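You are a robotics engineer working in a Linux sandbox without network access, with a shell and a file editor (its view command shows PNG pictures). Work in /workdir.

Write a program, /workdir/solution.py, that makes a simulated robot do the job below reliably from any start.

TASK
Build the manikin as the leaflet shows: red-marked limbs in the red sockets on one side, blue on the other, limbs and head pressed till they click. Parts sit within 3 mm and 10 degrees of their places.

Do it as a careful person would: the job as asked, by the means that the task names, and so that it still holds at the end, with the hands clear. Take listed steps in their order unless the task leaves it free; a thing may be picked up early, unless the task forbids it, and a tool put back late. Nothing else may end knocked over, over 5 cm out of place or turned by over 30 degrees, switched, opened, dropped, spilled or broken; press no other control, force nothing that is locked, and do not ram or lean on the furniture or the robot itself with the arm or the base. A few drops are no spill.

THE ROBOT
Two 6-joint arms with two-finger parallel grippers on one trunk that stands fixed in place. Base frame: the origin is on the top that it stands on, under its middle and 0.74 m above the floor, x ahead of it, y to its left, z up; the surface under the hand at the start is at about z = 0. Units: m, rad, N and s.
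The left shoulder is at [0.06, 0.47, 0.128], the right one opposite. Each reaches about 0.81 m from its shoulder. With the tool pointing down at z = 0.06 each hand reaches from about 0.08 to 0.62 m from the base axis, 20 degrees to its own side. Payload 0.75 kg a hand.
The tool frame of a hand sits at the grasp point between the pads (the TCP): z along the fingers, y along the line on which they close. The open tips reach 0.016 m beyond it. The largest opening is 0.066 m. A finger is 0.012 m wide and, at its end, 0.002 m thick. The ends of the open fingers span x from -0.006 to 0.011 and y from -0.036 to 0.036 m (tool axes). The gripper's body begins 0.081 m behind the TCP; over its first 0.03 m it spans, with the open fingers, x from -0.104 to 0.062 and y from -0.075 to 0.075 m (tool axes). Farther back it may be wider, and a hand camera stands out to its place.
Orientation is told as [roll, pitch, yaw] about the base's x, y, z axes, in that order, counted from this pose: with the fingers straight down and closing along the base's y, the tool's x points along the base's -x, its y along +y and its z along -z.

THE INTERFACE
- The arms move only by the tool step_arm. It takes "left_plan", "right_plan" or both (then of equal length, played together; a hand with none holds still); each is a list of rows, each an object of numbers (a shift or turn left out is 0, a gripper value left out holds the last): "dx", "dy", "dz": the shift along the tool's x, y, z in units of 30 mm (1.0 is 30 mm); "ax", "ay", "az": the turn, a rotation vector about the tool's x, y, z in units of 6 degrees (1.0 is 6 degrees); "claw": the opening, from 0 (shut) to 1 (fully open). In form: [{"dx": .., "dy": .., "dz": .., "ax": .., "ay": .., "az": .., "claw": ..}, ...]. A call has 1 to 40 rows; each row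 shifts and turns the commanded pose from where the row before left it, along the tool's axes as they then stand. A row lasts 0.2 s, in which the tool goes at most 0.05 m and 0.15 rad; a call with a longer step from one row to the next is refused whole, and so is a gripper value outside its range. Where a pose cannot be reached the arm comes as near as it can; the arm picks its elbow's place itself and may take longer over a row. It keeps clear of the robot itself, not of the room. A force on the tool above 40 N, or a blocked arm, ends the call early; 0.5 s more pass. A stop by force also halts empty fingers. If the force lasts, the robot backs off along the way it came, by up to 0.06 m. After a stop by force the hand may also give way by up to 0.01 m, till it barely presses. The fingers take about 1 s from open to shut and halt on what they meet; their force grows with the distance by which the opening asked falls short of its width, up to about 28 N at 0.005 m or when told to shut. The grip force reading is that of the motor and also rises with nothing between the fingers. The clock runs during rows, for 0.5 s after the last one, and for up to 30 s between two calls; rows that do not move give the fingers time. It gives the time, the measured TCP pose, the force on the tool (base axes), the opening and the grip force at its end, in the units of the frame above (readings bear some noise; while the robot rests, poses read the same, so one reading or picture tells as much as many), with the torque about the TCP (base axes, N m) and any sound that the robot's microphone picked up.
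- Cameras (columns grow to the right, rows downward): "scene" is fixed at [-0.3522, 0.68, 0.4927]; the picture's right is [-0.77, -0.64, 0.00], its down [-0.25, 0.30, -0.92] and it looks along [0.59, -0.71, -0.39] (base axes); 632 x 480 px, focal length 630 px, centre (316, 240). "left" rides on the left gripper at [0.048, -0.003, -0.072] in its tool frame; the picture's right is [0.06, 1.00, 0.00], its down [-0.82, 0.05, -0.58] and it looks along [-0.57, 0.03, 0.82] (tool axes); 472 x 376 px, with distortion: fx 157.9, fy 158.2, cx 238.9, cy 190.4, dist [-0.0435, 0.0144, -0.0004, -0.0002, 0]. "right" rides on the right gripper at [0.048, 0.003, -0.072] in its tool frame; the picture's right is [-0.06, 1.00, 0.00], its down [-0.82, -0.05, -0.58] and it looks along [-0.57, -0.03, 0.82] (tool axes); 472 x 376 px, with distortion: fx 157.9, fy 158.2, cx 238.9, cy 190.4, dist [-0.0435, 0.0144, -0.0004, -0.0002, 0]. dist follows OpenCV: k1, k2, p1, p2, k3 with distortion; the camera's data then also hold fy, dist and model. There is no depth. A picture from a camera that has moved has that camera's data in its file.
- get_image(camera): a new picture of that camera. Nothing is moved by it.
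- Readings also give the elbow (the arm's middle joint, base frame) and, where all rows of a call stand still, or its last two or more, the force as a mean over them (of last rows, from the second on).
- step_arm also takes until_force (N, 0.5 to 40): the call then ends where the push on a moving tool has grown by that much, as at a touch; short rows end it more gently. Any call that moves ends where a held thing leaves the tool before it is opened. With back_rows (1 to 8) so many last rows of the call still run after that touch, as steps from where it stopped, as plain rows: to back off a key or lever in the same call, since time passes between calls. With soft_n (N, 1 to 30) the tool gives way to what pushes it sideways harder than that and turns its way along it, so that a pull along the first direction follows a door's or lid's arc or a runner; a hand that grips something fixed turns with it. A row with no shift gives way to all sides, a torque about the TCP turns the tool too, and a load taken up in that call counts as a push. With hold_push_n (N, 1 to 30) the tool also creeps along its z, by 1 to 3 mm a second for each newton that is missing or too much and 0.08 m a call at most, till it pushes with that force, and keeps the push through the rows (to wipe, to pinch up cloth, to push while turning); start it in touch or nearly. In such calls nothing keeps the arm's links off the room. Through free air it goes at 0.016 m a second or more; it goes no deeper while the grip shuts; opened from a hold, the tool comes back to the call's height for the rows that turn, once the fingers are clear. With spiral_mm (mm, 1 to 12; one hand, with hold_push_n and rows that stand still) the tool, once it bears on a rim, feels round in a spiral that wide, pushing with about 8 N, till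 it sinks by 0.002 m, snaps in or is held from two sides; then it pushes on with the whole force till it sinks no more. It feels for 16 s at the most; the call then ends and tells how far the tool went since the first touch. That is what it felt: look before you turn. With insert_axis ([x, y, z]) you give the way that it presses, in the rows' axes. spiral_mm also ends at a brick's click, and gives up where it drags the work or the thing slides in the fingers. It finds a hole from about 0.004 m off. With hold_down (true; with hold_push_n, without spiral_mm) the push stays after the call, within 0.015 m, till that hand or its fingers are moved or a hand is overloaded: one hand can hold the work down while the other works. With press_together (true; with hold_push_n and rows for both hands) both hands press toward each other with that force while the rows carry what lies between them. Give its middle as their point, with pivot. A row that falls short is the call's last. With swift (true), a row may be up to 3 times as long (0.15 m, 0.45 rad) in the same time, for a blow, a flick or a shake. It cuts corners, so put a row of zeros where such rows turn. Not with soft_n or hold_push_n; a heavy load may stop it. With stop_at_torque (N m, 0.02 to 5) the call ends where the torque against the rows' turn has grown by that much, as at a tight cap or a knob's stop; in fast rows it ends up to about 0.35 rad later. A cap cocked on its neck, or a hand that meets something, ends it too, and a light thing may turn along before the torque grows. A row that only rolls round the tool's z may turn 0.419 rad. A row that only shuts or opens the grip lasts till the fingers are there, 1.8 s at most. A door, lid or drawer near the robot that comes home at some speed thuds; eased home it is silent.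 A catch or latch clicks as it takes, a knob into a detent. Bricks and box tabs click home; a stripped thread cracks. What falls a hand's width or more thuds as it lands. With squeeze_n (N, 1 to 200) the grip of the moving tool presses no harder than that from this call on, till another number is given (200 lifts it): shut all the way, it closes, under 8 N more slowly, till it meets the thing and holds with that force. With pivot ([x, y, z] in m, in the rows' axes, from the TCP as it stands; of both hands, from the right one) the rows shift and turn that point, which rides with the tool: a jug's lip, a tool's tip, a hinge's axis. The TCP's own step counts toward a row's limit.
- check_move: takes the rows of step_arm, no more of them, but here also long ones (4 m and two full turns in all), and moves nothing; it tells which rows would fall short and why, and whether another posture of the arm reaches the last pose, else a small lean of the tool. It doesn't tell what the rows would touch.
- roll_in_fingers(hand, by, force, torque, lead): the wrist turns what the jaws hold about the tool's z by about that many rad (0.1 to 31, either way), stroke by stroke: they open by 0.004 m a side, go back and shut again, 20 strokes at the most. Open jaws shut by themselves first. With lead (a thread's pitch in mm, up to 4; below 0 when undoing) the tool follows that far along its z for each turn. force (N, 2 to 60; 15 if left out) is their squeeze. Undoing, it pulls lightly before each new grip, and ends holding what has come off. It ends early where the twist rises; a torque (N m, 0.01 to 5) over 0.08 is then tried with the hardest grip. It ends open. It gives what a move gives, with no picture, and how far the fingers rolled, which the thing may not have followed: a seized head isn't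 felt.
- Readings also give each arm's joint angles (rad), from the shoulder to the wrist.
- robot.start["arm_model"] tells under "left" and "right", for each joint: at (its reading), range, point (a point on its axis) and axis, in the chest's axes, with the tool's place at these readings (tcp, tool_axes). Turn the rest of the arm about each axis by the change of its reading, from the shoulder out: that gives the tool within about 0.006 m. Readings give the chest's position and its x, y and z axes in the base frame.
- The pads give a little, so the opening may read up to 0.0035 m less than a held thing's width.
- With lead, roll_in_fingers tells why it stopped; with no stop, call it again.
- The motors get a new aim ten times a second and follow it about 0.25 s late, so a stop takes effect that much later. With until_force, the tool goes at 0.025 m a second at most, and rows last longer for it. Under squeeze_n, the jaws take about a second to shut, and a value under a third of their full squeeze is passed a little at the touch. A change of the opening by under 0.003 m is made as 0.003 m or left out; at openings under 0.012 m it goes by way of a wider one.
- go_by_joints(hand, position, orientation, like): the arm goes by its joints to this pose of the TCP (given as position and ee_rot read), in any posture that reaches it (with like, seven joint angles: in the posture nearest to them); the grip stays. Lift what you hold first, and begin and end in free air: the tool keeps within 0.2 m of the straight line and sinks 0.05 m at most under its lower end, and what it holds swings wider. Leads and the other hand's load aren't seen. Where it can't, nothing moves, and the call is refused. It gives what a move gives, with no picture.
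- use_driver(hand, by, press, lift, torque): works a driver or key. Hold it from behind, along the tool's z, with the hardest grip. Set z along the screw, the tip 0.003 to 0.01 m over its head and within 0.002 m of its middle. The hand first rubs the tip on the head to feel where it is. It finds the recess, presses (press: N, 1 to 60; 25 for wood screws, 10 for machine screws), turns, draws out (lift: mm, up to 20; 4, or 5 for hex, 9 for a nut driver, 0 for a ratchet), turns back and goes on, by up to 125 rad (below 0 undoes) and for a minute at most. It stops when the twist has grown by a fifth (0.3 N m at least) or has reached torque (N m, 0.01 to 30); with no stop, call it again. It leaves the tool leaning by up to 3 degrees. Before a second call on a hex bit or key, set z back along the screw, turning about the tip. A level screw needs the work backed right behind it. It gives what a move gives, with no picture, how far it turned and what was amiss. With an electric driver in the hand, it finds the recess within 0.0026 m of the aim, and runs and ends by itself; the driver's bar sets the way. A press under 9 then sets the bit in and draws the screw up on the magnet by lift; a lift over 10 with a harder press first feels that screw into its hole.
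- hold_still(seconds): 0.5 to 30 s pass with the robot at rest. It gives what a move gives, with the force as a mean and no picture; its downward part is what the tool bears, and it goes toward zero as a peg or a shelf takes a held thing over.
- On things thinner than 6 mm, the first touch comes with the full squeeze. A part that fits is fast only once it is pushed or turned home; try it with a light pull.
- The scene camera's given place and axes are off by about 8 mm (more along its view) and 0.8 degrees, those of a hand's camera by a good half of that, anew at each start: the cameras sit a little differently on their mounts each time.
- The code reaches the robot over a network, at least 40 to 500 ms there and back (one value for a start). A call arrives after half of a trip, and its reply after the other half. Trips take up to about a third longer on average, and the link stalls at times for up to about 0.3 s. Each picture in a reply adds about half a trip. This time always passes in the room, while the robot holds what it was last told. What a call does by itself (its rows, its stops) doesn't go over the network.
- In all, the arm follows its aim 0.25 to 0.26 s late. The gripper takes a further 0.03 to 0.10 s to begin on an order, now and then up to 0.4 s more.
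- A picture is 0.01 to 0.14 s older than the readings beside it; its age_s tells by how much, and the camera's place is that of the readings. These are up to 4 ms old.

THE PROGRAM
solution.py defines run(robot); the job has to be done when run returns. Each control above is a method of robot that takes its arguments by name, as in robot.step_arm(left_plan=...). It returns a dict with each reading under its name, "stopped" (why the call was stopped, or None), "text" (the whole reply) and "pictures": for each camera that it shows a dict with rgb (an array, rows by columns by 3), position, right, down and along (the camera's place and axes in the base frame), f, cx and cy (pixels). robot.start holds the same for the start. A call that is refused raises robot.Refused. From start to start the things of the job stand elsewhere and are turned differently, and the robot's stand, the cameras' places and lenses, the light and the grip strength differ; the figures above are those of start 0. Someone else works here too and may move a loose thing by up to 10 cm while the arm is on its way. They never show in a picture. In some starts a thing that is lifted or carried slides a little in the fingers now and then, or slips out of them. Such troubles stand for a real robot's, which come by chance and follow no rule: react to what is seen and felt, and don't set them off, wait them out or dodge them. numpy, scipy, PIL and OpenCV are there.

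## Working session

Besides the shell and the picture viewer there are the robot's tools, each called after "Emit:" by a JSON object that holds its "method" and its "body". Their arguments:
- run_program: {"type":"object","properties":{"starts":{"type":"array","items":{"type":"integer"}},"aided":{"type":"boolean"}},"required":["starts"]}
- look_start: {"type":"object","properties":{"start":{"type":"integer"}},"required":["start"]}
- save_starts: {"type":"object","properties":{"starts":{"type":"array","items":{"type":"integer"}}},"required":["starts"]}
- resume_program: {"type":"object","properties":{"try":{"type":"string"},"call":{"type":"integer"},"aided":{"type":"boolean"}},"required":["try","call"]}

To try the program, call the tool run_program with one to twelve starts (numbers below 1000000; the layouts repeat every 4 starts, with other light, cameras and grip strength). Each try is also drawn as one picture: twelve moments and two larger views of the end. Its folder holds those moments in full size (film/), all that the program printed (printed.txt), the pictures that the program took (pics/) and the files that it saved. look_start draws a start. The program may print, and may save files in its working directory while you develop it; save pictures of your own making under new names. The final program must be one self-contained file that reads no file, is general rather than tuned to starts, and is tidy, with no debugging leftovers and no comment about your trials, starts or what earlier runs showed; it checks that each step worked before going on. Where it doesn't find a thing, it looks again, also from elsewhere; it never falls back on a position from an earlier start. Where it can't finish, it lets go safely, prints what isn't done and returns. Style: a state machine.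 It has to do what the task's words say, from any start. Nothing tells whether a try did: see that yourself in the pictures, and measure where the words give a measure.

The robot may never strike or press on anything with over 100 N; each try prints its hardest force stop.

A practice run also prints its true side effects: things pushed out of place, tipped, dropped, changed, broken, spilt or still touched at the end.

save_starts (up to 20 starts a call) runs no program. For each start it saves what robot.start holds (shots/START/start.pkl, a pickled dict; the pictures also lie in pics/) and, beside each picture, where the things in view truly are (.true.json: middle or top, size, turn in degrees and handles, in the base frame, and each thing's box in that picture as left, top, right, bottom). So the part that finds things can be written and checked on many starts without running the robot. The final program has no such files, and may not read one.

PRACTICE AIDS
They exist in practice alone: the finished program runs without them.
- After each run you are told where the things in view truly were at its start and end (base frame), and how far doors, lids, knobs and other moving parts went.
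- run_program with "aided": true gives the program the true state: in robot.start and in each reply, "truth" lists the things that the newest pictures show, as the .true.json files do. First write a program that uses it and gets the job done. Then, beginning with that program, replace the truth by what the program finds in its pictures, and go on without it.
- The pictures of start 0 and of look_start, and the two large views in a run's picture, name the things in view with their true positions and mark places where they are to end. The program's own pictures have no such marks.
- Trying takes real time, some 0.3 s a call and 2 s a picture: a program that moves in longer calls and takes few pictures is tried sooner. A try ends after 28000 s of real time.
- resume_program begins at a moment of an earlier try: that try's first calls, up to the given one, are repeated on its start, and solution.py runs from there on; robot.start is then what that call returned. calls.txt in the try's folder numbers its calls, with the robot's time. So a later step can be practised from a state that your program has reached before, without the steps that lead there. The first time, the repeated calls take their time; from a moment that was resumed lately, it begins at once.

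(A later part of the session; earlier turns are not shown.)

```bash
cd /workdir; ls -R runs/003_start2 | head -40; cut -c1-400 runs/003_start2/printed.txt | grep -v '^right_\|^chest' | head -150; head -5 runs/003_start2/calls.txt
```

```text
runs/003_start2:
calls.txt
film
film.png
pics
printed.txt
solution.py

runs/003_start2/film:
00_0s.png
01_6s.png
02_11s.png
03_16s.png
04_21s.png
05_26s.png
06_36s.png
07_41s.png
08_47s.png
09_52s.png
10_57s.png
11_59s.png

runs/003_start2/pics:
000_left.json
000_left.png
000_right.json
000_right.png
000_scene.json
000_scene.png
078_left.json
078_left.png
/workdir/runs/003_start2 ['.link', 'solution.py', 'printed.txt', 'pics'] True 3.13.15 (main, Aug  5 2026, 12:25:43) [GCC 15.3.0] 2
['Refused', 'start']
0.0 [0.3945, 0.4695, 0.2021] [0.002, 0.019, -0.004] [-0.3, -0.5, 0.3] None ['scene', 'right', 'left']
dict_keys(['stopped', 'text', 'time', 'left_position', 'left_ee_rot', 'left_ft_force', 'left_moment', 'left_gripper_width', 'left_grasp_force', 'left_joint angles', 'left_elbow', 'right_position', 'right_ee_rot', 'right_ft_force', 'right_moment', 'right_gripper_width', 'right_grasp_force', 'right_joint angles', 'right_elbow', 'chest position', 'chest axes', 'truth', 'pictures', 'arm_model'])
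time: 0.8
left_position: [0.3946, 0.47, 0.2021]
left_ee_rot: [0.005, 0.019, -0.004]
left_ft_force: [-0.9, -0.9, 0.0]
left_mean force: [0.14, 0.19, 0.39]
left_moment: [0.05, -0.05, -0.03]
left_gripper_width: 0.0661
left_grasp_force: 0.2
left_joint angles: [0.003, -0.065, 0.0, 1.733, -0.005, 1.492, -0.002]
left_elbow: [0.1, 0.47, 0.431]
left joints allow a turn about the tool's z of: [2.967, -2.967]
dict_keys(['stopped', 'text', 'time', 'left_position', 'left_ee_rot', 'left_ft_force', 'left_mean force', 'left_moment', 'left_gripper_width', 'left_grasp_force', 'left_joint angles', 'left_elbow', 'right_position', 'right_ee_rot', 'right_ft_force', 'right_mean force', 'right_moment', 'right_gripper_width', 'right_grasp_force', 'right_joint angles', 'right_elbow', "left joints allow a turn about t
1.8 [0.3947, 0.4693, 0.202] [0.002, 0.019, -0.004] [0.1, -0.2, -0.3] None []
2.6 [0.3947, 0.4693, 0.202] [0.002, 0.019, -0.004] [-0.3, -0.2, -0.1] None []
3.5 [0.3947, 0.4693, 0.202] [0.002, 0.019, -0.004] [0.7, -1.1, 0.2] None []
4.7 [0.3941, 0.4691, 0.2898] [0.0, 0.019, -0.004] [-8.3, 0.2, -6.0] None []
5.5 [0.3941, 0.4693, 0.2905] [0.0, 0.021, -0.004] [-8.3, 1.2, -6.8] None []
6.4 [0.3939, 0.4693, 0.2909] [0.0, 0.021, -0.004] [-7.5, 0.4, -6.2] None []
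7.2 [0.3938, 0.4693, 0.291] [0.0, 0.023, -0.004] [-5.5, 0.2, -4.2] None []
8.1 [0.3937, 0.469, 0.2912] [0.0, 0.021, -0.004] [2.1, 0.6, -1.3] None []
9.0 [0.3937, 0.4689, 0.2912] [0.0, 0.021, -0.004] [6.3, -0.4, 2.6] None []
9.8 [0.3935, 0.4689, 0.291] [0.0, 0.023, -0.004] [8.2, -0.4, 4.8] None []
10.7 [0.3931, 0.4691, 0.2901] [0.0, 0.024, -0.004] [9.0, -0.9, 5.2] None []
11.5 [0.3914, 0.4692, 0.2906] [0.0, 0.024, -0.004] [8.6, -0.3, 4.4] None []
12.4 [0.3913, 0.4692, 0.2906] [0.0, 0.024, -0.004] [7.7, 0.3, 3.1] None []
13.2 [0.3907, 0.4692, 0.291] [0.0, 0.024, -0.004] [9.5, -0.4, 5.4] None []
14.1 [0.3891, 0.4693, 0.2905] [0.0, 0.026, -0.004] [8.1, -0.7, 5.0] None []
14.9 [0.389, 0.4693, 0.2905] [0.0, 0.026, -0.004] [4.9, -0.7, 1.2] None []
15.8 [0.389, 0.4693, 0.2905] [0.0, 0.026, -0.004] [3.2, -0.8, 0.7] None []
16.6 [0.389, 0.4693, 0.2906] [0.0, 0.026, -0.004] [-4.2, -0.8, -4.6] None []
17.5 [0.389, 0.4694, 0.2907] [0.0, 0.025, -0.003] [-4.0, -0.4, -4.5] None []
18.4 [0.3892, 0.4692, 0.291] [0.0, 0.025, -0.003] [-7.2, -0.2, -6.3] None []
19.2 [0.3902, 0.4694, 0.2918] [0.0, 0.021, -0.003] [-7.7, -1.5, -5.9] None []
20.1 [0.3915, 0.4691, 0.2923] [0.0, 0.021, -0.003] [-8.0, -0.5, -5.8] None []
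20.9 [0.3925, 0.4696, 0.2917] [0.0, 0.021, -0.003] [-7.9, -0.1, -6.5] None []
21.8 [0.3934, 0.4692, 0.2915] [0.0, 0.023, -0.003] [-7.4, 0.0, -5.4] None []
22.6 [0.394, 0.4692, 0.291] [0.0, 0.023, -0.003] [-8.0, 0.4, -5.4] None []
23.4 [0.3942, 0.4693, 0.2919] [0.0, 0.021, -0.003] [-8.1, 0.7, -5.5] None []
24.3 [0.3946, 0.4701, 0.2914] [0.0, 0.021, -0.003] [-8.0, -0.9, -6.3] None []
25.2 [0.3947, 0.4701, 0.2915] [0.0, 0.021, -0.003] [-8.4, -0.7, -5.4] None []
26.0 [0.3948, 0.4716, 0.292] [0.0, 0.021, -0.003] [-8.9, -1.1, -6.2] None []
26.9 [0.3949, 0.473, 0.292] [0.0, 0.021, -0.003] [-5.9, -0.6, -3.9] None []
27.7 [0.3951, 0.4743, 0.2921] [0.0, 0.021, -0.003] [-6.8, -1.0, -4.0] None []
28.6 [0.3954, 0.4751, 0.2917] [0.0, 0.021, -0.003] [-8.0, -1.3, -5.7] None []
29.4 [0.3955, 0.4763, 0.2919] [0.0, 0.021, -0.003] [-6.0, -1.3, -4.5] None []
30.3 [0.3957, 0.477, 0.292] [0.0, 0.021, -0.003] [-3.8, -1.0, -2.8] None []
31.1 [0.3956, 0.4783, 0.292] [0.0, 0.021, -0.005] [-2.0, -1.8, -0.1] None []
32.0 [0.3956, 0.4784, 0.292] [0.0, 0.021, -0.005] [-0.2, 0.1, -0.1] None []
32.8 [0.3957, 0.4784, 0.292] [0.0, 0.021, -0.005] [-3.3, 0.9, -1.4] None []
33.7 [0.3957, 0.4782, 0.292] [0.0, 0.021, -0.003] [-2.8, 0.4, -1.9] None []
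34.5 [0.3956, 0.477, 0.292] [0.0, 0.021, -0.003] [-0.1, 1.0, 0.2] None []
35.4 [0.3957, 0.4768, 0.2921] [0.0, 0.021, -0.003] [-3.2, 0.6, -1.5] None []
36.2 [0.3956, 0.4749, 0.2923] [0.0, 0.019, -0.003] [-1.2, 0.4, -2.3] None []
37.1 [0.396, 0.474, 0.2922] [0.0, 0.019, -0.001] [-3.8, 0.9, -1.5] None []
37.9 [0.3959, 0.4733, 0.2921] [0.0, 0.019, -0.001] [-3.9, 0.6, -3.1] None []
38.8 [0.396, 0.4718, 0.2923] [0.0, 0.019, -0.003] [-3.2, 0.7, -2.7] None []
39.6 [0.396, 0.4717, 0.2923] [0.0, 0.019, -0.003] [-3.3, 1.7, -2.8] None []
40.5 [0.3962, 0.4717, 0.2923] [0.0, 0.019, -0.003] [-1.5, 1.0, -0.2] None []
41.3 [0.3963, 0.4716, 0.2923] [0.0, 0.019, -0.003] [-0.8, 0.5, 0.0] None []
42.2 [0.397, 0.4715, 0.292] [0.0, 0.016, -0.003] [3.5, 0.8, 3.3] None []
43.0 [0.397, 0.4713, 0.2909] [0.0, 0.016, -0.003] [3.0, 2.1, 4.3] None []
43.9 [0.3967, 0.4713, 0.2883] [0.0, 0.019, -0.004] [5.2, 0.5, 5.8] None []
44.7 [0.3972, 0.4713, 0.2868] [0.0, 0.019, -0.004] [5.5, 1.9, 5.1] None []
45.7 [0.3978, 0.4713, 0.2858] [0.0, 0.017, -0.004] [5.2, 0.9, 3.3] None []
46.6 [0.3978, 0.4712, 0.2857] [0.0, 0.017, -0.004] [5.1, 0.7, 3.9] None []
47.4 [0.398, 0.4713, 0.2845] [0.0, 0.017, -0.004] [5.8, -0.1, 5.0] None []
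48.3 [0.398, 0.4713, 0.2843] [0.0, 0.017, -0.004] [3.7, 0.7, 2.8] None []
49.1 [0.3977, 0.4705, 0.2842] [0.0, 0.017, -0.004] [3.9, 0.7, 2.9] None []
50.0 [0.3977, 0.4704, 0.2842] [0.0, 0.017, -0.004] [2.5, 0.9, 2.8] None []
50.8 [0.3972, 0.4704, 0.2842] [0.0, 0.021, -0.003] [0.5, 0.6, 0.1] None []
51.7 [0.3966, 0.4704, 0.284] [0.0, 0.024, -0.004] [-0.6, 0.2, -2.8] None []
52.5 [0.3958, 0.4705, 0.2843] [0.0, 0.028, -0.004] [-2.1, -0.4, -4.9] None []
53.4 [0.3956, 0.4702, 0.2858] [0.0, 0.028, -0.004] [-5.1, 0.0, -5.1] None []
54.2 [0.3954, 0.4702, 0.2864] [0.0, 0.028, -0.004] [-5.2, 0.8, -4.6] None []
55.1 [0.3951, 0.4702, 0.2879] [0.0, 0.028, -0.004] [-4.3, 0.3, -5.5] None []
55.9 [0.3949, 0.4702, 0.2883] [0.0, 0.028, -0.004] [-4.8, 0.3, -4.9] None []
56.8 [0.3948, 0.4701, 0.2888] [0.0, 0.028, -0.004] [-5.7, 0.0, -4.8] None []
taken dict_keys(['stopped', 'text', 'taken', 'truth', 'pictures'])
{'stopped': None, 'text': 'left hand would fall short: row 1 (row 1: joint 5 at its end (1 is at the shoulder); short by 0.456 m and 0.0 rad; no clear posture reaches the last pose from here)', 'left hand would fall short': 'row 1 (row 1: joint 5 at its end (1 is at the shoulder); short by 0.456 m and 0.0 rad; no clear posture reaches the last pose from here)', 'truth': [{'name': 'manikin stand', 
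time: 58.9
left_position: [0.3949, 0.4701, 0.2894]
left_ee_rot: [0.0, 0.026, -0.004]
left_ft_force: [-3.7, 0.0, -4.9]
left_mean force: [-4.57, 0.18, -5.07]
left_moment: [0.0, -0.07, -0.07]
left_gripper_width: 0.0661
left_grasp_force: 0.1
left_joint angles: [0.0, -0.044, 0.0, 1.417, 0.0, 1.796, -0.005]
left_elbow: [0.1061, 0.47, 0.4301]
[{'name': 'manikin stand', 'centre': [0.24, -0.018, 0.149], 'size': [0.14, 0.14, 0.297], 'yaw': -97.0, 'tilt': 0, 'foot_top_z': [0.0, 0.297]}, {'name': 'manikin pelvis', 'centre': [0.111, -0.026, 0.016], 'size': [0.064, 0.04, 0.032], 'yaw': -107.0, 'tilt': 0, 'foot_top_z': [0.0, 0.032]}, {'name': 'manikin waist ball', 'centre': [0.105, 0.062, 0.009], 'size': [0.034, 0.034, 0.018], 'yaw': -103.0, '
1 0.8 s step_arm
2 1.8 s step_arm
3 2.6 s step_arm
4 3.5 s step_arm
5 4.7 s step_arm
```

```bash
cd /workdir; cat > kin.py <<'EOF'
import numpy as np
from scipy.spatial.transform import Rotation as Rot
R0=np.diag([-1.,1.,-1.])
def rot(v): return Rot.from_rotvec(v).as_matrix()
def rvec(R): return Rot.from_matrix(R).as_rotvec()
def pose(p,R=np.eye(3)):
    T=np.eye(4);T[:3,:3]=R;T[:3,3]=p;return T
def inv(T):
    return pose(-T[:3,:3].T@T[:3,3],T[:3,:3].T)
def aim(head,tilt,roll=0):
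    return Rot.from_euler('xyz',np.radians([roll,-tilt,head])).as_matrix()@R0
def skew(a): return np.array([[0,-a[2],a[1]],[a[2],0,-a[0]],[-a[1],a[0],0]])
J=[0,1,3,4,5,6]
class Chain:
    def __init__(s,start,side):
        m=start['arm_model'][side]; c=np.array([0,0,0.128])
        s.at=np.array(m['at'])[J]; s.axis=np.array(m['axis'])[J]; s.axis/=np.linalg.norm(s.axis,axis=1)[:,None]
        s.point=np.array(m['point'])[J]+c; s.range=np.array(m['range'])[J]
        u,_,vt=np.linalg.svd(np.array(m['tool_axes']).T)
        s.T0=pose(np.array(m['tcp'])+c,u@vt)
        s.K=[skew(a) for a in s.axis]; s.K2=[k@k for k in s.K]
    def fk(s,q,full=False):
        R=np.eye(3);t=np.zeros(3);P=[];A=[]
        for i in range(6):
            P.append(R@s.point[i]+t);A.append(R@s.axis[i])
            d=q[i]-s.at[i]
            r=np.eye(3)+np.sin(d)*s.K[i]+(1-np.cos(d))*s.K2[i]
            t=t+R@(s.point[i]-r@s.point[i]);R=R@r
        T=pose(t,R)@s.T0
        return (T,np.array(P),np.array(A)) if full else T
    def jac(s,q):
        T,P,A=s.fk(q,True)
        return T,np.vstack([np.cross(A,T[:3,3]-P).T,A.T])
    def ik(s,T,q):
        q=np.array(q,float)
        for it in range(60):
            F,Jm=s.jac(q)
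            e=np.r_[T[:3,3]-F[:3,3],rvec(T[:3,:3]@F[:3,:3].T)]
            if np.abs(e).max()<2e-4: return q
            dq=np.linalg.solve(Jm.T@Jm+1e-4*np.eye(6),Jm.T@e)
            dq*=min(1,0.3/np.abs(dq).max())
            q=np.clip(q+dq,s.range[:,0],s.range[:,1])
        return None
def read_pose(r,side):
    return pose(r[side+'_position'],Rot.from_euler('xyz',r[side+'_ee_rot']).as_matrix()@R0)
def read_q(r,side): return np.array(r[side+'_joint angles'])[J]
def between(A,B,t):
    return pose(A[:3,3]+t*(B[:3,3]-A[:3,3]),A[:3,:3]@rot(t*rvec(A[:3,:3].T@B[:3,:3])))
def row(A,B):
    D=inv(A)@B; d=D[:3,3]/0.03; a=np.degrees(rvec(D[:3,:3]))/6
    return dict(zip(['dx','dy','dz','ax','ay','az'],map(float,np.r_[d,a])))
def cam_pose(p):
    u,_,vt=np.linalg.svd(np.array([p['right'],p['down'],p['along']]).T)
    return pose(p['position'],u@vt)
EOF
python3 -c "
from kin import *
import pickle
np.set_printoptions(precision=4,suppress=True,linewidth=200)
S=[pickle.load(open(f'shots/{s}/start.pkl','rb')) for s in range(20)]
for side in ['left','right']:
    ch=Chain(S[0],side)
    T,P,A=ch.fk(np.zeros(6),True); print(T,P,A)
    for s in range(8):
        T=read_pose(S[s],side); F=ch.fk(read_q(S[s],side)); D=inv(T)@F
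        C=inv(T)@cam_pose(S[s]['pictures'][side])
        print(s,D[:3,3]*1000,np.degrees(rvec(D[:3,:3])),'cam',C[:3,3]*1000,np.degrees(rvec(C[:3,:3])))
"

```

```text
[[ 1.      0.0008 -0.0008  0.1195]
 [-0.0008  1.      0.0001  0.47  ]
 [ 0.0008 -0.0001  1.      0.9277]
 [ 0.      0.      0.      1.    ]] [[0.06   0.47   0.08  ]
 [0.06   0.47   0.128 ]
 [0.1196 0.47   0.428 ]
 [0.1195 0.47   0.628 ]
 [0.1195 0.47   0.728 ]
 [0.1195 0.47   0.8327]] [[ 0.      0.     -1.    ]
 [-0.      1.      0.    ]
 [-0.      1.      0.    ]
 [-0.      0.0001 -1.    ]
 [ 0.0001  1.      0.    ]
 [-0.0001 -0.     -1.    ]]
0 [0.0613 0.4061 0.4509] [-0.0413  0.0207 -0.0488] cam [ 48.3982  -2.4173 -72.3963] [-28.0356 -26.4556  83.6365]
1 [-0.1973  0.3447  0.2522] [-0.0911  0.0718  0.047 ] cam [ 47.9885  -2.744  -72.4924] [-28.0005 -26.3938  83.6533]
2 [-0.4097 -0.0985 -0.3956] [ 0.0018 -0.077   0.0238] cam [ 47.2697  -3.1389 -72.3214] [-28.078  -26.3894  83.6687]
3 [ 0.3324 -0.2919 -0.6957] [ 0.0998  0.0241 -0.0151] cam [ 47.5864  -2.5389 -72.4891] [-27.9953 -26.4382  83.6389]
4 [ 0.2856 -0.0616  0.6444] [-0.0664  0.1003 -0.0314] cam [ 47.784   -3.3006 -72.2047] [-28.0952 -26.517   83.5758]
5 [-0.0506  0.0231  0.3832] [-0.0564  0.0965 -0.025 ] cam [ 47.7045  -3.0207 -71.9969] [-28.0134 -26.5061  83.6124]
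6 [-0.2813 -0.1993 -0.235 ] [ 0.001  -0.0199  0.0859] cam [ 47.9023  -3.0224 -72.4589] [-28.1004 -26.5618  83.6853]
7 [-0.2651  0.3088 -0.2407] [-0.0074  0.0679 -0.0095] cam [ 47.0894  -2.6463 -72.196 ] [-28.0274 -26.3634  83.6809]
[[ 1.     -0.0009 -0.0008  0.1195]
 [ 0.0009  1.     -0.0001 -0.47  ]
 [ 0.0008  0.0001  1.      0.9277]
 [ 0.      0.      0.      1.    ]] [[ 0.06   -0.47    0.08  ]
 [ 0.06   -0.47    0.128 ]
 [ 0.1196 -0.4699  0.428 ]
 [ 0.1195 -0.47    0.628 ]
 [ 0.1196 -0.47    0.728 ]
 [ 0.1196 -0.47    0.8327]] [[ 0.      0.      1.    ]
 [-0.0001  1.      0.    ]
 [-0.0001  1.      0.    ]
 [-0.      0.      1.    ]
 [-0.0002  1.      0.    ]
 [ 0.     -0.0001  1.    ]]
0 [-0.1438  0.0497 -0.0796] [ 0.0295 -0.1106  0.044 ] cam [ 47.9212   3.0711 -71.3844] [-26.8943 -28.5478  90.2333]
1 [0.174  0.0182 0.1555] [-0.0263 -0.0106 -0.0707] cam [ 47.6353   2.6417 -71.291 ] [-26.8478 -28.5117  90.128 ]
2 [-0.1939  0.1173  0.3031] [-0.0877  0.0889  0.0166] cam [ 47.6062   2.5138 -71.5512] [-26.8744 -28.4025  90.3236]
3 [-0.1639 -0.1235  0.0379] [-0.1359  0.0422  0.0427] cam [ 47.6365   2.4556 -71.2783] [-26.8754 -28.4967  90.2494]
4 [-0.0983  0.1541 -0.2941] [-0.002  -0.0599  0.0978] cam [ 47.5765   2.7294 -71.1697] [-26.8688 -28.6231  90.2149]
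5 [-0.2513 -0.3149 -0.1135] [ 0.0346 -0.0684  0.0282] cam [ 47.783    2.7801 -71.1765] [-26.9019 -28.7146  90.1787]
6 [0.2956 0.4556 0.1045] [-0.0404  0.0013 -0.1915] cam [ 47.8129   2.9487 -71.5533] [-26.9474 -28.6682  90.1641]
7 [-0.2157 -0.1853 -0.008 ] [-0.035  -0.0036  0.0637] cam [ 47.287    2.8487 -71.489 ] [-26.8797 -28.5372  90.2661]
```

```bash
cd /workdir; cat > dev.py <<'EOF'
from kin import *
import pickle, json
np.set_printoptions(precision=4,suppress=True,linewidth=200)
def P(x,y,z,head=0,tilt=0,roll=0): return pose([x,y,z],aim(head,tilt,roll))
class Arm:
    def __init__(s,robot,side,log):
        s.robot=robot;s.side=side;s.log=log
        s.ch=Chain(robot.start if 'arm_model' in robot.start else pickle.load(open('/workdir/shots/0/start.pkl','rb')),side)
        s.r=robot.start
        s.cmd=read_pose(robot.start,side); s.cmd[:3,:3]=rot([0,-0.017*0,0])@s.cmd[:3,:3]
    def rows(s,T,step=0.04,turn=0.13):
        D=inv(s.cmd)@T
        n=max(1,int(np.ceil(max(np.linalg.norm(D[:3,3])/step,np.linalg.norm(rvec(D[:3,:3]))/turn))))
        W=[between(s.cmd,T,i/n) for i in range(n+1)]
        s.cmd=T.copy()
        return [row(a,b) for a,b in zip(W,W[1:])]
    def go(s,*Ts,step=0.04,turn=0.13,claw=None,**kw):
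        rows=[]
        for T in Ts: rows+=s.rows(T,step,turn)
        if claw is not None: rows[0]['claw']=claw
        for i in range(0,len(rows),40):
            s.r=s.robot.step_arm(**{s.side+'_plan':rows[i:i+40]},**kw)
        D=s.T[:3,3]-s.cmd[:3,3]
        print(s.side,'t',s.r['time'],'at',s.T[:3,3],'err',D*1000,np.degrees(rvec(s.T[:3,:3]@s.cmd[:3,:3].T)),'F',s.r[s.side+'_ft_force'],'w',s.r[s.side+'_gripper_width'],s.r['stopped'])
        extra=[l for l in s.r['text'].split('\n') if not l.startswith((s.side+'_','time',s.side+' joints allow'))]
        if extra: print('   ',extra)
        return s.r
    @property
    def T(s): return read_pose(s.r,s.side)
    def claw(s,c,n=1,**kw):
        s.r=s.robot.step_arm(**{s.side+'_plan':[{'claw':c}]+[{}]*(n-1)},**kw)
        print('claw',s.r[s.side+'_gripper_width'],s.r[s.side+'_grasp_force'],s.r['stopped'])
    def snap(s,cam=None,tag=''):
        cam=cam or s.side
        g=s.robot.get_image(camera=cam)
        p=g['pictures'][cam]
        s.log.append(dict(cam=cam,tag=tag,pic=p,side=s.side,r={k:v for k,v in s.r.items() if k not in('pictures','arm_model')},cmd=s.cmd.copy(),truth=g.get('truth')))
        pickle.dump(s.log,open('log.pkl','wb'))
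        return p
# ---- offline clearance
def spheres(ch,q):
    T,Pn,A=ch.fk(q,True); S=[]
    for a,b,r,n in((Pn[1],Pn[2],0.05,6),(Pn[2],Pn[4],0.045,8),(Pn[4],T[:3,3]-0.11*T[:3,2],0.04,3)):
        for t in np.linspace(0,1,n): S.append(np.r_[a+t*(b-a),r])
    L=[]
    for y in(-1,1):
        L+=[(0.002,y*0.036,0.010,0.006),(0.002,y*0.04,-0.01,0.01),(0,y*0.045,-0.03,0.014),(0,y*0.05,-0.055,0.02)]
    for y in(-0.06,-0.03,0,0.03,0.06):
        for x in(-0.03,0,0.03): L.append((x,y,-0.096,0.015))
    L+=[(0.047,0,-0.085,0.016),(-0.08,0,-0.105,0.026),(-0.06,0,-0.13,0.03)]
    for x,y,z,r in L: S.append(np.r_[(T@[x,y,z,1])[:3],r])
    return np.array(S)
def truth(s):
    d={}
    for st in range(s%4,20,4):
      for c in ['scene','left','right']:
        for t in json.load(open(f'/workdir/shots/{st}/pics/000_{c}.true.json'))['things']:
            n=t['name'].replace('manikin ','')
            if n=='limb holder': n+='L' if t['centre'][1]>0 else 'R'
            d[n]=t
    return d
def box(p,c,size,yaw):
    l=np.abs((p-c)@rot([0,0,np.radians(yaw)]))-np.array(size)/2
    return np.linalg.norm(np.maximum(l,0),axis=1)+np.minimum(l.max(1),0)
def clearance(S,tr):
    p=S[:,:3];out={'table':p[:,2]}
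    for n,t in tr.items():
        c=np.array(t['centre'])
        if n=='stand':
            out['rod']=box(p,c,[.008,.008,.297],0); out['base']=box(p,c*[1,1,0],[.14,.14,.04],0)
        elif n=='leaflet':
            l=(p-c*[1,1,0])@rot([0,0,np.radians(t['yaw'])])
            d=(-(l[:,1]+0.0965)*0.866+l[:,2]*0.5)
            out[n]=np.maximum.reduce([d,np.abs(l[:,0])-0.21,l[:,2]-0.265])
        elif n.startswith('limb'): out[n]=box(p,c*[1,1,0],[.15,.07,.04],t['yaw'])
        else: out[n]=box(p,c,t['size'],t['yaw'])
    k=min(out,key=lambda k:(out[k]-S[:,3]).min())
    return (out[k]-S[:,3]).min(),k
def check(start,side,Ts,quiet=False):
    st=pickle.load(open(f'/workdir/shots/{start}/start.pkl','rb')); ch=Chain(st,side); q=read_q(st,side); A=read_pose(st,side); tr=truth(start)
    for i,T in enumerate(Ts):
        worst=(9,'')
        for t in np.linspace(0,1,16)[1:]:
            q2=ch.ik(between(A,T,t),q)
            if q2 is None: print(i,'IK FAIL',t); break
            q=q2; worst=min(worst,clearance(spheres(ch,q),tr))
        if not quiet or worst[0]<0.015: print(i,T[:3,3],'clear %.3f %s'%worst,q.round(2))
        A=T
def camat(side,eye,target,head=None):
    """tool pose whose camera is at eye with tool z parallel to eye->target"""
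    d=np.array(target,float)-eye; 
    if head is None: head=np.degrees(np.arctan2(d[1],d[0]))
    h=np.radians(head); tilt=np.degrees(np.arctan2(d[0]*np.cos(h)+d[1]*np.sin(h),-d[2]))
    R=aim(head,tilt); return pose(np.array(eye)-R@[0.048,0,-0.072],R)
EOF
cat > ex1.py <<'EOF'
from dev import *
L=[P(.33,.40,.30,0,0),P(.34,.22,.26,0,20),P(.35,.2,.17,0,25),P(.35,.12,.17,0,25),P(.33,.12,.11,0,25),P(.33,.14,.28,-30,20),P(.25,.1,.27,-65,10),P(.24,.03,.34,-65,30),P(.24,.04,.30,-70,60),P(.24,.08,.34,-70,30),P(.12,.12,.25,-70,0),P(.1,.06,.10,-70,0),P(.105,.062,.04,-80,0),P(.105,.03,.08,-90,0),P(.11,-.026,.06,-100,0),P(.11,.0,.15,-90,0),P(.05,.18,.16,-100,0),P(.016,.186,.09,-100,0),P(.05,.3,.28,-60,0),P(.2,.3,.30,-30,0),P(.15,.26,.22,0,0),P(.15,.26,.14,0,15)]
R=[P(.36,-.35,.3,0,0),P(.35,-.14,.26,20,20),P(.35,-.08,.17,15,25),P(.335,-.09,.10,15,25),P(.35,-.14,.28,20,10),P(.15,-.2,.28,60,0),P(.05,-.2,.15,90,0),P(.025,-.164,.05,90,0),P(.03,-.2,.08,90,0),P(.032,-.23,.07,90,0),P(.08,-.2,.15,60,0),P(.15,-.1,.25,45,0),P(.19,-.06,.10,45,10),P(.18,-.065,.17,45,50),P(.18,-.065,.28,45,50),P(.13,-.2,.28,0,10),P(.13,-.25,.15,0,15),P(.13,-.3,.28,0,10)]
if __name__=='__main__':
    check(2,'left',L); check(2,'right',R)
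EOF
python3 ex1.py
```

```text
0 [0.33 0.4  0.3 ] clear 0.078 table [ 0.25 -0.24  1.59  0.    1.79  0.25]
1 [0.34 0.22 0.26] clear 0.078 table [ 0.87 -0.1   1.62 -0.27  1.4   0.88]
2 [0.35 0.2  0.17] clear 0.041 raised arm [ 0.92 -0.03  1.87 -0.39  1.06  1.07]
3 [0.35 0.12 0.17] clear 0.043 raised arm [ 1.04  0.18  1.6  -0.41  1.16  1.16]
4 [0.33 0.12 0.11] clear 0.034 straight leg [ 1.08  0.21  1.77 -0.46  1.    1.3 ]
5 [0.33 0.14 0.28] clear 0.042 straight leg [ 0.95  0.02  1.41 -0.14  1.39  0.43]
6 [0.25 0.1  0.27] clear 0.078 table [ 1.09  0.08  1.34  0.01  1.55 -0.04]
7 [0.24 0.03 0.34] clear 0.044 rod [ 1.2   0.1   1.15 -0.03  1.36  0.06]
8 [0.24 0.04 0.3 ] clear 0.036 rod [ 1.15 -0.21  1.9   0.16  0.42 -0.19]
9 [0.24 0.08 0.34] clear 0.040 rod [ 1.11 -0.06  1.35  0.06  1.33 -0.11]
10 [0.12 0.12 0.25] clear 0.078 table [ 1.4  -0.01  1.51  0.    1.64  0.18]
11 [0.1  0.06 0.1 ] clear 0.066 waist ball [1.47 0.25 1.68 0.   1.21 0.25]
12 [0.105 0.062 0.04 ] clear 0.013 waist ball [1.46 0.33 1.78 0.   1.04 0.06]
13 [0.105 0.03  0.08 ] clear 0.016 waist ball [ 1.47  0.36  1.57 -0.    1.2  -0.1 ]
14 [ 0.11  -0.026  0.06 ] clear 0.017 pelvis [ 1.47  0.57  1.3  -0.    1.27 -0.28]
15 [0.11 0.   0.15] clear 0.022 pelvis [ 1.46  0.41  1.26 -0.    1.47 -0.11]
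16 [0.05 0.18 0.16] clear 0.055 rod [ 1.61 -0.2   2.02 -0.    1.32 -0.14]
17 [0.016 0.186 0.09 ] clear 0.020 chest [ 1.72 -0.12  2.19  0.    1.07 -0.02]
18 [0.05 0.3  0.28] clear 0.031 chest [ 1.63 -0.6   1.94  0.    1.81  0.58]
19 [0.2 0.3 0.3] clear 0.077 raised arm [ 0.88 -0.43  1.75  0.    1.82  0.36]
20 [0.15 0.26 0.22] clear 0.056 raised arm [ 1.17 -0.43  2.02  0.    1.55  1.16]
21 [0.15 0.26 0.14] clear 0.034 straight leg [ 1.39 -0.43  2.32 -0.27  1.22  1.48]
0 [ 0.36 -0.35  0.3 ] clear 0.078 table [ 0.38 -0.1   1.44  0.    1.8   0.38]
1 [ 0.35 -0.14  0.26] clear 0.078 table [ 0.94  0.08  1.41 -0.19  1.36  0.6 ]
2 [ 0.35 -0.08  0.17] clear 0.016 rod [ 1.06  0.24  1.52 -0.34  1.1   0.91]
3 [ 0.335 -0.09   0.1  ] clear 0.014 rod [ 1.08  0.25  1.74 -0.41  0.88  1.03]
4 [ 0.35 -0.14  0.28] clear 0.018 rod [ 0.89  0.2   1.15 -0.09  1.64  0.53]
5 [ 0.15 -0.2   0.28] clear 0.078 table [ 1.25 -0.23  1.65  0.    1.73  0.2 ]
6 [ 0.05 -0.2   0.15] clear 0.078 table [ 1.61 -0.25  2.11  0.    1.29  0.04]
7 [ 0.025 -0.164  0.05 ] clear 0.030 neck [1.68 0.02 2.18 0.   0.94 0.11]
8 [ 0.03 -0.2   0.08] clear 0.029 head [ 1.68 -0.15  2.26  0.    1.03  0.11]
9 [ 0.032 -0.23   0.07 ] clear 0.022 head [ 1.69 -0.23  2.38  0.    0.99  0.12]
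10 [ 0.08 -0.2   0.15] clear 0.024 head [ 1.5  -0.25  2.11  0.    1.29  0.45]
11 [ 0.15 -0.1   0.25] clear 0.041 rod [1.33 0.08 1.4  0.   1.66 0.55]
12 [ 0.19 -0.06  0.1 ] clear -0.023 rod [ 1.3   0.21  1.74 -0.1   1.04  0.56]
13 [ 0.18  -0.065  0.17 ] clear -0.018 rod [ 1.53 -0.1   2.14 -1.01  0.66  1.44]
14 [ 0.18  -0.065  0.28 ] clear 0.046 bent leg [ 1.53 -0.2   1.86 -0.72  0.91  1.03]
15 [ 0.13 -0.2   0.28] clear 0.075 rod [ 1.44 -0.28  1.7  -0.17  1.69  1.42]
16 [ 0.13 -0.25  0.15] clear 0.047 hanging arm [ 1.49 -0.42  2.27 -0.27  1.28  1.56]
17 [ 0.13 -0.3   0.28] clear 0.050 hanging arm [ 1.37 -0.6   1.94 -0.17  1.76  1.33]
```

```bash
cd /workdir; sed -i 's/P(.19,-.06,.10,45,10),P(.18,-.065,.17,45,50)/P(.15,-.09,.16,40,25),P(.195,-.06,.17,60,55)/' ex1.py; python3 -c "
from ex1 import *
check(2,'right',R,True)"; cat > solution.py <<'EOF'
import sys; sys.path.insert(0,'/workdir')
from ex1 import *
def run(robot):
    log=[]; l=Arm(robot,'left',log); r=Arm(robot,'right',log)
    for i,T in enumerate(L):
        l.go(T); l.snap(tag=f'L{i}')
        if i in(8,): l.snap('scene')
    l.go(P(.15,.3,.3,0,0),P(.3,.4,.3,0,0))
    for i,T in enumerate(R):
        r.go(T); r.snap(tag=f'R{i}')
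EOF
```

```text
3 [ 0.335 -0.09   0.1  ] clear 0.014 rod [ 1.08  0.25  1.74 -0.41  0.88  1.03]
```

Emit:
{"method": "run_program", "body": {"starts": [2], "aided": true}}

```text
start 2: the program ran to its end; ended at 72 s after 82 calls; force stops 0; side effects: none; picture: runs/004_start2/film.png
truly, at the start (base frame, m): manikin stand middle [0.24, -0.018, 0.149], turned -97.0 degrees; manikin pelvis middle [0.111, -0.026, 0.016], turned -107.0 degrees; manikin waist ball middle [0.105, 0.062, 0.009], turned -103.0 degrees; manikin chest middle [0.016, 0.186, 0.029], turned -102.0 degrees; manikin neck middle [0.025, -0.164, 0.008], turned -94.0 degrees; straight manikin leg middle [0.206, 0.203, 0.084], turned -107.0 degrees; bent manikin leg middle [0.232, -0.179, 0.084], turned -103.0 degrees; raised manikin arm middle [0.242, 0.313, 0.15], turned -107.0 degrees; hanging manikin arm middle [0.197, -0.297, 0.07], turned -103.0 degrees; manikin head middle [0.032, -0.23, 0.02], turned -91.0 degrees; limb holder middle [0.222, 0.245, 0.053], turned -107.0 degrees; limb holder middle [0.218, -0.235, 0.053], turned -103.0 degrees; leaflet middle [0.443, 0.067, 0.133], turned -92.0 degrees
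truly, at the end (base frame, m): manikin stand middle [0.24, -0.018, 0.149], turned -97.0 degrees; manikin pelvis middle [0.111, -0.026, 0.016], turned -107.0 degrees; manikin waist ball middle [0.105, 0.062, 0.009], turned -103.0 degrees; manikin chest middle [0.016, 0.186, 0.029], turned -102.0 degrees; manikin neck middle [0.025, -0.164, 0.008], turned -94.0 degrees; straight manikin leg middle [0.206, 0.203, 0.084], turned -107.0 degrees; bent manikin leg middle [0.232, -0.179, 0.084], turned -103.0 degrees; raised manikin arm middle [0.242, 0.313, 0.15], turned -107.0 degrees; hanging manikin arm middle [0.197, -0.297, 0.07], turned -103.0 degrees; manikin head middle [0.032, -0.23, 0.02], turned -91.0 degrees; limb holder middle [0.218, -0.235, 0.053], turned -103.0 degrees; limb holder middle [0.222, 0.245, 0.053], turned -107.0 degrees; leaflet middle [0.443, 0.067, 0.133], turned -92.0 degrees
ment: [0.03, 0.03, 0.1]', 'left_gripper_width: 0.0661', 'left_grasp_force: 0.0', 'left_joint angles: [0.29, -0.342, 0.0, 1.677, -0.005, 1.805, 0.284]', 'left_elbow: [0.017, 0.483, 0.431]', 'chest position: [-0.0, -0.0, 0.1279]', 'chest axes: [[1.0, 0.0, 0.0], [0.0, 1.0, 0.0], [0.0, 0.0, 1.0]]']
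right t 65.2 at [ 0.1813 -0.0661  0.2714] err [ 1.3 -1.1 -8.6] [-1.3366 -0.6622 -0.0804] F [-0.1, -3.2, -5.2] w 0.0661 None
    ['left_position: [0.2976, 0.4007, 0.3009]', 'left_ee_rot: [0.005, -0.005, -0.004]', 'left_ft_force: [-1.9, -0.5, -0.6]', 'left_moment: [0.05, 0.0, 0.06]', 'left_gripper_width: 0.0661', 'left_grasp_force: 0.0', 'left_joint angles: [0.29, -0.342, 0.0, 1.677, -0.005, 1.803, 0.284]', 'left_elbow: [0.017, 0.483, 0.431]', 'chest position: [-0.0, -0.0, 0.1279]', 'chest axes: [[1.0, 0.0, 0.0], [0.0, 1.0, 0.0], [0.0, 0.0, 1.0]]']
right t 67.7 at [ 0.13   -0.1975  0.2745] err [ 0.   2.5 -5.5] [-1.1748 -0.8974  0.8705] F [-0.2, 3.4, -1.2] w 0.0661 None
    ['left_position: [0.2977, 0.4007, 0.3009]', 'left_ee_rot: [0.005, -0.005, -0.004]', 'left_ft_force: [-1.3, 0.4, -1.1]', 'left_moment: [0.03, 0.01, 0.1]', 'left_gripper_width: 0.0661', 'left_grasp_force: 0.0', 'left_joint angles: [0.29, -0.342, 0.0, 1.677, -0.005, 1.803, 0.284]', 'left_elbow: [0.017, 0.483, 0.431]', 'chest position: [-0.0, -0.0, 0.1279]', 'chest axes: [[1.0, 0.0, 0.0], [0.0, 1.0, 0.0], [0.0, 0.0, 1.0]]']
right t 69.4 at [ 0.1342 -0.2515  0.1501] err [ 4.2 -1.5  0.1] [-0.9396 -0.2998 -0.0254] F [1.6, 6.4, 1.7] w 0.0661 None
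    ['left_position: [0.2977, 0.4007, 0.3009]', 'left_ee_rot: [0.005, -0.005, -0.004]', 'left_ft_force: [-1.3, -0.7, -0.7]', 'left_moment: [0.05, 0.0, 0.06]', 'left_gripper_width: 0.0661', 'left_grasp_force: 0.1', 'left_joint angles: [0.29, -0.342, 0.0, 1.677, -0.005, 1.803, 0.284]', 'left_elbow: [0.017, 0.483, 0.431]', 'chest position: [-0.0, -0.0, 0.1279]', 'chest axes: [[1.0, 0.0, 0.0], [0.0, 1.0, 0.0], [0.0, 0.0, 1.0]]']
right t 71.3 at [ 0.1304 -0.2998  0.2743] err [ 0.4  0.2 -5.7] [-1.4065 -0.8897  0.0268] F [-0.7, 0.5, -4.8] w 0.0661 None
    ['left_position: [0.2979, 0.4005, 0.301]', 'left_ee_rot: [0.005, -0.005, -0.004]', 'left_ft_force: [-1.6, 0.3, -0.9]', 'left_moment: [0.03, 0.0, 0.05]', 'left_gripper_width: 0.0661', 'left_grasp_force: 0.0', 'left_joint angles: [0.29, -0.342, 0.0, 1.677, -0.005, 1.803, 0.284]', 'left_elbow: [0.017, 0.483, 0.431]', 'chest position: [-0.0, -0.0, 0.1279]', 'chest axes: [[1.0, 0.0, 0.0], [0.0, 1.0, 0.0], [0.0, 0.0, 1.0]]']
```

```bash
cd /workdir; cat >> dev.py <<'EOF'
def sheet(run,tags,cols=4,scale=1.0,out='/workdir/v/m.png',flip=True,crop=None):
    import cv2
    log={e['tag']:e for e in pickle.load(open(f'/workdir/runs/{run}/log.pkl','rb'))}
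    ims=[]
    for t in (tags or [k for k in log if k]):
        im=log[t]['pic']['rgb'][...,::-1]
        if crop: im=im[crop[1]:crop[3],crop[0]:crop[2]]
        if flip and log[t]['cam']!='scene': im=im[::-1,::-1]
        im=cv2.resize(np.ascontiguousarray(im),None,fx=scale,fy=scale,interpolation=cv2.INTER_CUBIC)
        cv2.putText(im,t,(4,16),0,0.6,(0,255,255),2); ims.append(im)
    while len(ims)%cols: ims.append(ims[0]*0)
    cv2.imwrite(out,np.vstack([np.hstack(ims[i:i+cols]) for i in range(0,len(ims),cols)]))
EOF
sed -i "s/s.side+'_','time',s.side+' joints allow'/'left_','right_','time','chest',s.side+' joints allow'/" dev.py
grep '^left\|^right' runs/004_start2/printed.txt | cut -c1-150; python3 -c "
from dev import *
sheet('004_start2',[f'L{i}' for i in range(2,22)])"
```

```text
left t 1.4 at [0.3308 0.399  0.2954] err [ 0.8 -1.  -4.6] [ 0.5157  0.9167 -0.0041] F [0.4, -0.7, -4.0] w 0.0661 None
left t 3.3 at [0.3392 0.2224 0.2573] err [-0.8  2.4 -2.7] [ 0.6479  0.4032 -0.0536] F [-4.2, 5.4, -3.1] w 0.0661 None
left t 4.8 at [0.3513 0.2015 0.1718] err [1.3 1.5 1.8] [ 0.4664 -0.4966  0.22  ] F [0.1, -0.2, 4.0] w 0.0661 None
left t 6.3 at [0.352  0.1235 0.1664] err [ 2.   3.5 -3.6] [ 1.1922 -0.2161 -0.0138] F [-4.7, 8.6, -2.7] w 0.0661 None
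left t 7.6 at [0.3347 0.1198 0.1113] err [ 4.7 -0.2  1.3] [ 0.517  -0.7263  0.1308] F [1.1, -1.2, 4.6] w 0.0661 None
left t 9.6 at [0.3294 0.1381 0.2682] err [ -0.6  -1.9 -11.8] [1.7055 0.1375 0.0162] F [-1.4, -1.5, -4.7] w 0.0661 None
left t 11.5 at [0.2521 0.1016 0.265 ] err [ 2.1  1.6 -5. ] [ 1.038  -0.3863  0.447 ] F [-3.6, 7.9, -5.2] w 0.0661 None
left t 13.0 at [0.2409 0.03   0.3334] err [ 0.9  0.  -6.6] [ 1.6877 -0.1575 -0.0128] F [-3.1, 10.0, -6.3] w 0.0661 None
left t 15.0 at [0.2394 0.0361 0.2905] err [-0.6 -3.9 -9.5] [ 1.9324 -0.2987 -0.4959] F [2.3, -9.2, 2.6] w 0.0661 None
left t 17.1 at [0.2368 0.0801 0.334 ] err [-3.2  0.1 -6. ] [ 1.0504 -0.632  -0.4515] F [-4.1, 7.1, -6.4] w 0.0661 None
left t 19.0 at [0.1237 0.1199 0.2489] err [ 3.7 -0.1 -1.1] [ 0.2469 -1.1901 -0.3001] F [0.3, -0.2, 3.1] w 0.0661 None
left t 20.9 at [0.1063 0.0618 0.0961] err [ 6.3  1.8 -3.9] [ 0.679  -1.0338 -0.1903] F [0.5, -0.4, 3.4] w 0.0661 None
left t 22.2 at [0.106  0.0633 0.0377] err [ 1.   1.3 -2.3] [ 0.8108 -0.9617  0.1237] F [-0.5, -0.8, 2.6] w 0.0661 None
left t 23.5 at [0.1107 0.0352 0.0739] err [ 5.7  5.2 -6.1] [ 1.2107 -1.0803  0.779 ] F [-1.6, 9.1, 0.1] w 0.0661 None
left t 24.8 at [ 0.1161 -0.019   0.0538] err [ 6.1  7.  -6.2] [ 1.2192 -1.0236  0.4676] F [-0.7, 12.2, 0.1] w 0.0661 None
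left t 26.3 at [0.1137 0.003  0.1303] err [  3.7   3.  -19.7] [ 2.5762 -0.8087 -0.3161] F [0.8, -0.7, -4.1] w 0.0661 None
left t 28.2 at [0.0544 0.179  0.1555] err [ 4.4 -1.  -4.5] [ 1.0276 -1.11    0.1811] F [0.7, -7.4, 0.7] w 0.0661 None
left t 29.5 at [0.0207 0.1866 0.0901] err [4.7 0.6 0.1] [ 0.3389 -1.0487  0.0145] F [0.3, -0.5, 3.8] w 0.0661 None
left t 31.6 at [0.0475 0.2986 0.2717] err [-2.5 -1.4 -8.3] [ 1.2437 -1.137  -0.5115] F [-0.1, 0.3, -4.3] w 0.0661 None
left t 33.5 at [0.1957 0.3023 0.2957] err [-4.3  2.3 -4.3] [ 0.7936 -0.4589 -0.0803] F [-3.8, 3.4, -5.3] w 0.0661 None
left t 35.3 at [0.1524 0.2611 0.2209] err [2.4 1.1 0.9] [ 0.2283 -0.917  -0.1128] F [1.6, -0.6, 2.4] w 0.0661 None
left t 36.9 at [0.1526 0.2625 0.1413] err [2.6 2.5 1.3] [ 0.3867 -0.4701  0.0481] F [1.2, 0.5, 3.2] w 0.0661 None
left t 39.8 at [0.2954 0.4008 0.2989] err [-4.6  0.8 -1.1] [ 0.5157  0.1146 -0.0005] F [-5.9, 1.3, -4.8] w 0.0661 None
right t 41.0 at [ 0.3562 -0.3522  0.2979] err [-3.8 -2.2 -2.1] [-0.2302  0.4005  0.2873] F [-6.8, -2.6, -4.9] w 0.0661 None
right t 43.1 at [ 0.3481 -0.143   0.2557] err [-1.9 -3.  -4.3] [-1.2612  0.4547  0.1472] F [-5.6, -7.6, -4.6] w 0.0661 None
right t 44.7 at [ 0.35   -0.0814  0.1703] err [ 0.  -1.4  0.3] [-0.6068 -0.1433 -0.2217] F [0.8, -0.6, 2.5] w 0.0661 None
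right t 46.1 at [ 0.339  -0.0934  0.1028] err [ 4.  -3.4  2.8] [-0.5477 -0.3631 -0.5094] F [1.5, 0.5, 3.7] w 0.0661 None
right t 48.0 at [ 0.3471 -0.1401  0.2762] err [-2.9 -0.1 -3.8] [-0.8917 -0.3545 -0.0013] F [-6.4, -9.1, -5.6] w 0.0661 None
right t 50.2 at [ 0.1539 -0.1986  0.2757] err [ 3.9  1.4 -4.3] [-0.9944 -0.6799 -0.5794] F [2.9, 6.7, 4.9] w 0.0661 None
right t 52.1 at [ 0.0538 -0.1993  0.1498] err [ 3.8  0.7 -0.2] [-0.2937 -0.9144 -0.9027] F [-0.6, 0.0, 3.7] w 0.0661 None
right t 53.6 at [ 0.0314 -0.1632  0.0504] err [6.4 0.8 0.4] [-0.2896 -0.9158 -0.3871] F [0.7, 1.1, 3.7] w 0.0661 None
right t 54.9 at [ 0.0348 -0.1988  0.0756] err [ 4.8  1.2 -4.4] [-0.8053 -1.0863 -0.3245] F [-0.4, 7.8, -0.7] w 0.0661 None
right t 56.0 at [ 0.0376 -0.2288  0.0675] err [ 5.6  1.2 -2.5] [-0.975  -1.0877 -0.0937] F [0.4, 7.9, -0.9] w 0.0661 None
right t 57.9 at [ 0.0821 -0.2044  0.1419] err [ 2.1 -4.4 -8.1] [-1.5038 -0.794   0.9168] F [-0.8, -1.5, -4.5] w 0.0661 None
right t 59.6 at [ 0.1504 -0.1024  0.2431] err [ 0.4 -2.4 -6.9] [-0.928  -0.6136  0.7242] F [-3.1, -8.2, -3.9] w 0.0661 None
right t 61.6 at [ 0.1535 -0.0898  0.1515] err [ 3.5  0.2 -8.5] [-1.5694 -0.403  -0.1609] F [2.2, 9.8, 0.9] w 0.0661 None
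right t 63.6 at [ 0.1963 -0.059   0.1638] err [ 1.3  1.  -6.2] [-1.0921 -0.794   0.1489] F [0.3, 7.8, 0.9] w 0.0661 None
right t 65.2 at [ 0.1813 -0.0661  0.2714] err [ 1.3 -1.1 -8.6] [-1.3366 -0.6622 -0.0804] F [-0.1, -3.2, -5.2] w 0.0661 None
right t 67.7 at [ 0.13   -0.1975  0.2745] err [ 0.   2.5 -5.5] [-1.1748 -0.8974  0.8705] F [-0.2, 3.4, -1.2] w 0.0661 None
right t 69.4 at [ 0.1342 -0.2515  0.1501] err [ 4.2 -1.5  0.1] [-0.9396 -0.2998 -0.0254] F [1.6, 6.4, 1.7] w 0.0661 None
right t 71.3 at [ 0.1304 -0.2998  0.2743] err [ 0.4  0.2 -5.7] [-1.4065 -0.8897  0.0268] F [-0.7, 0.5, -4.8] w 0.0661 None
```

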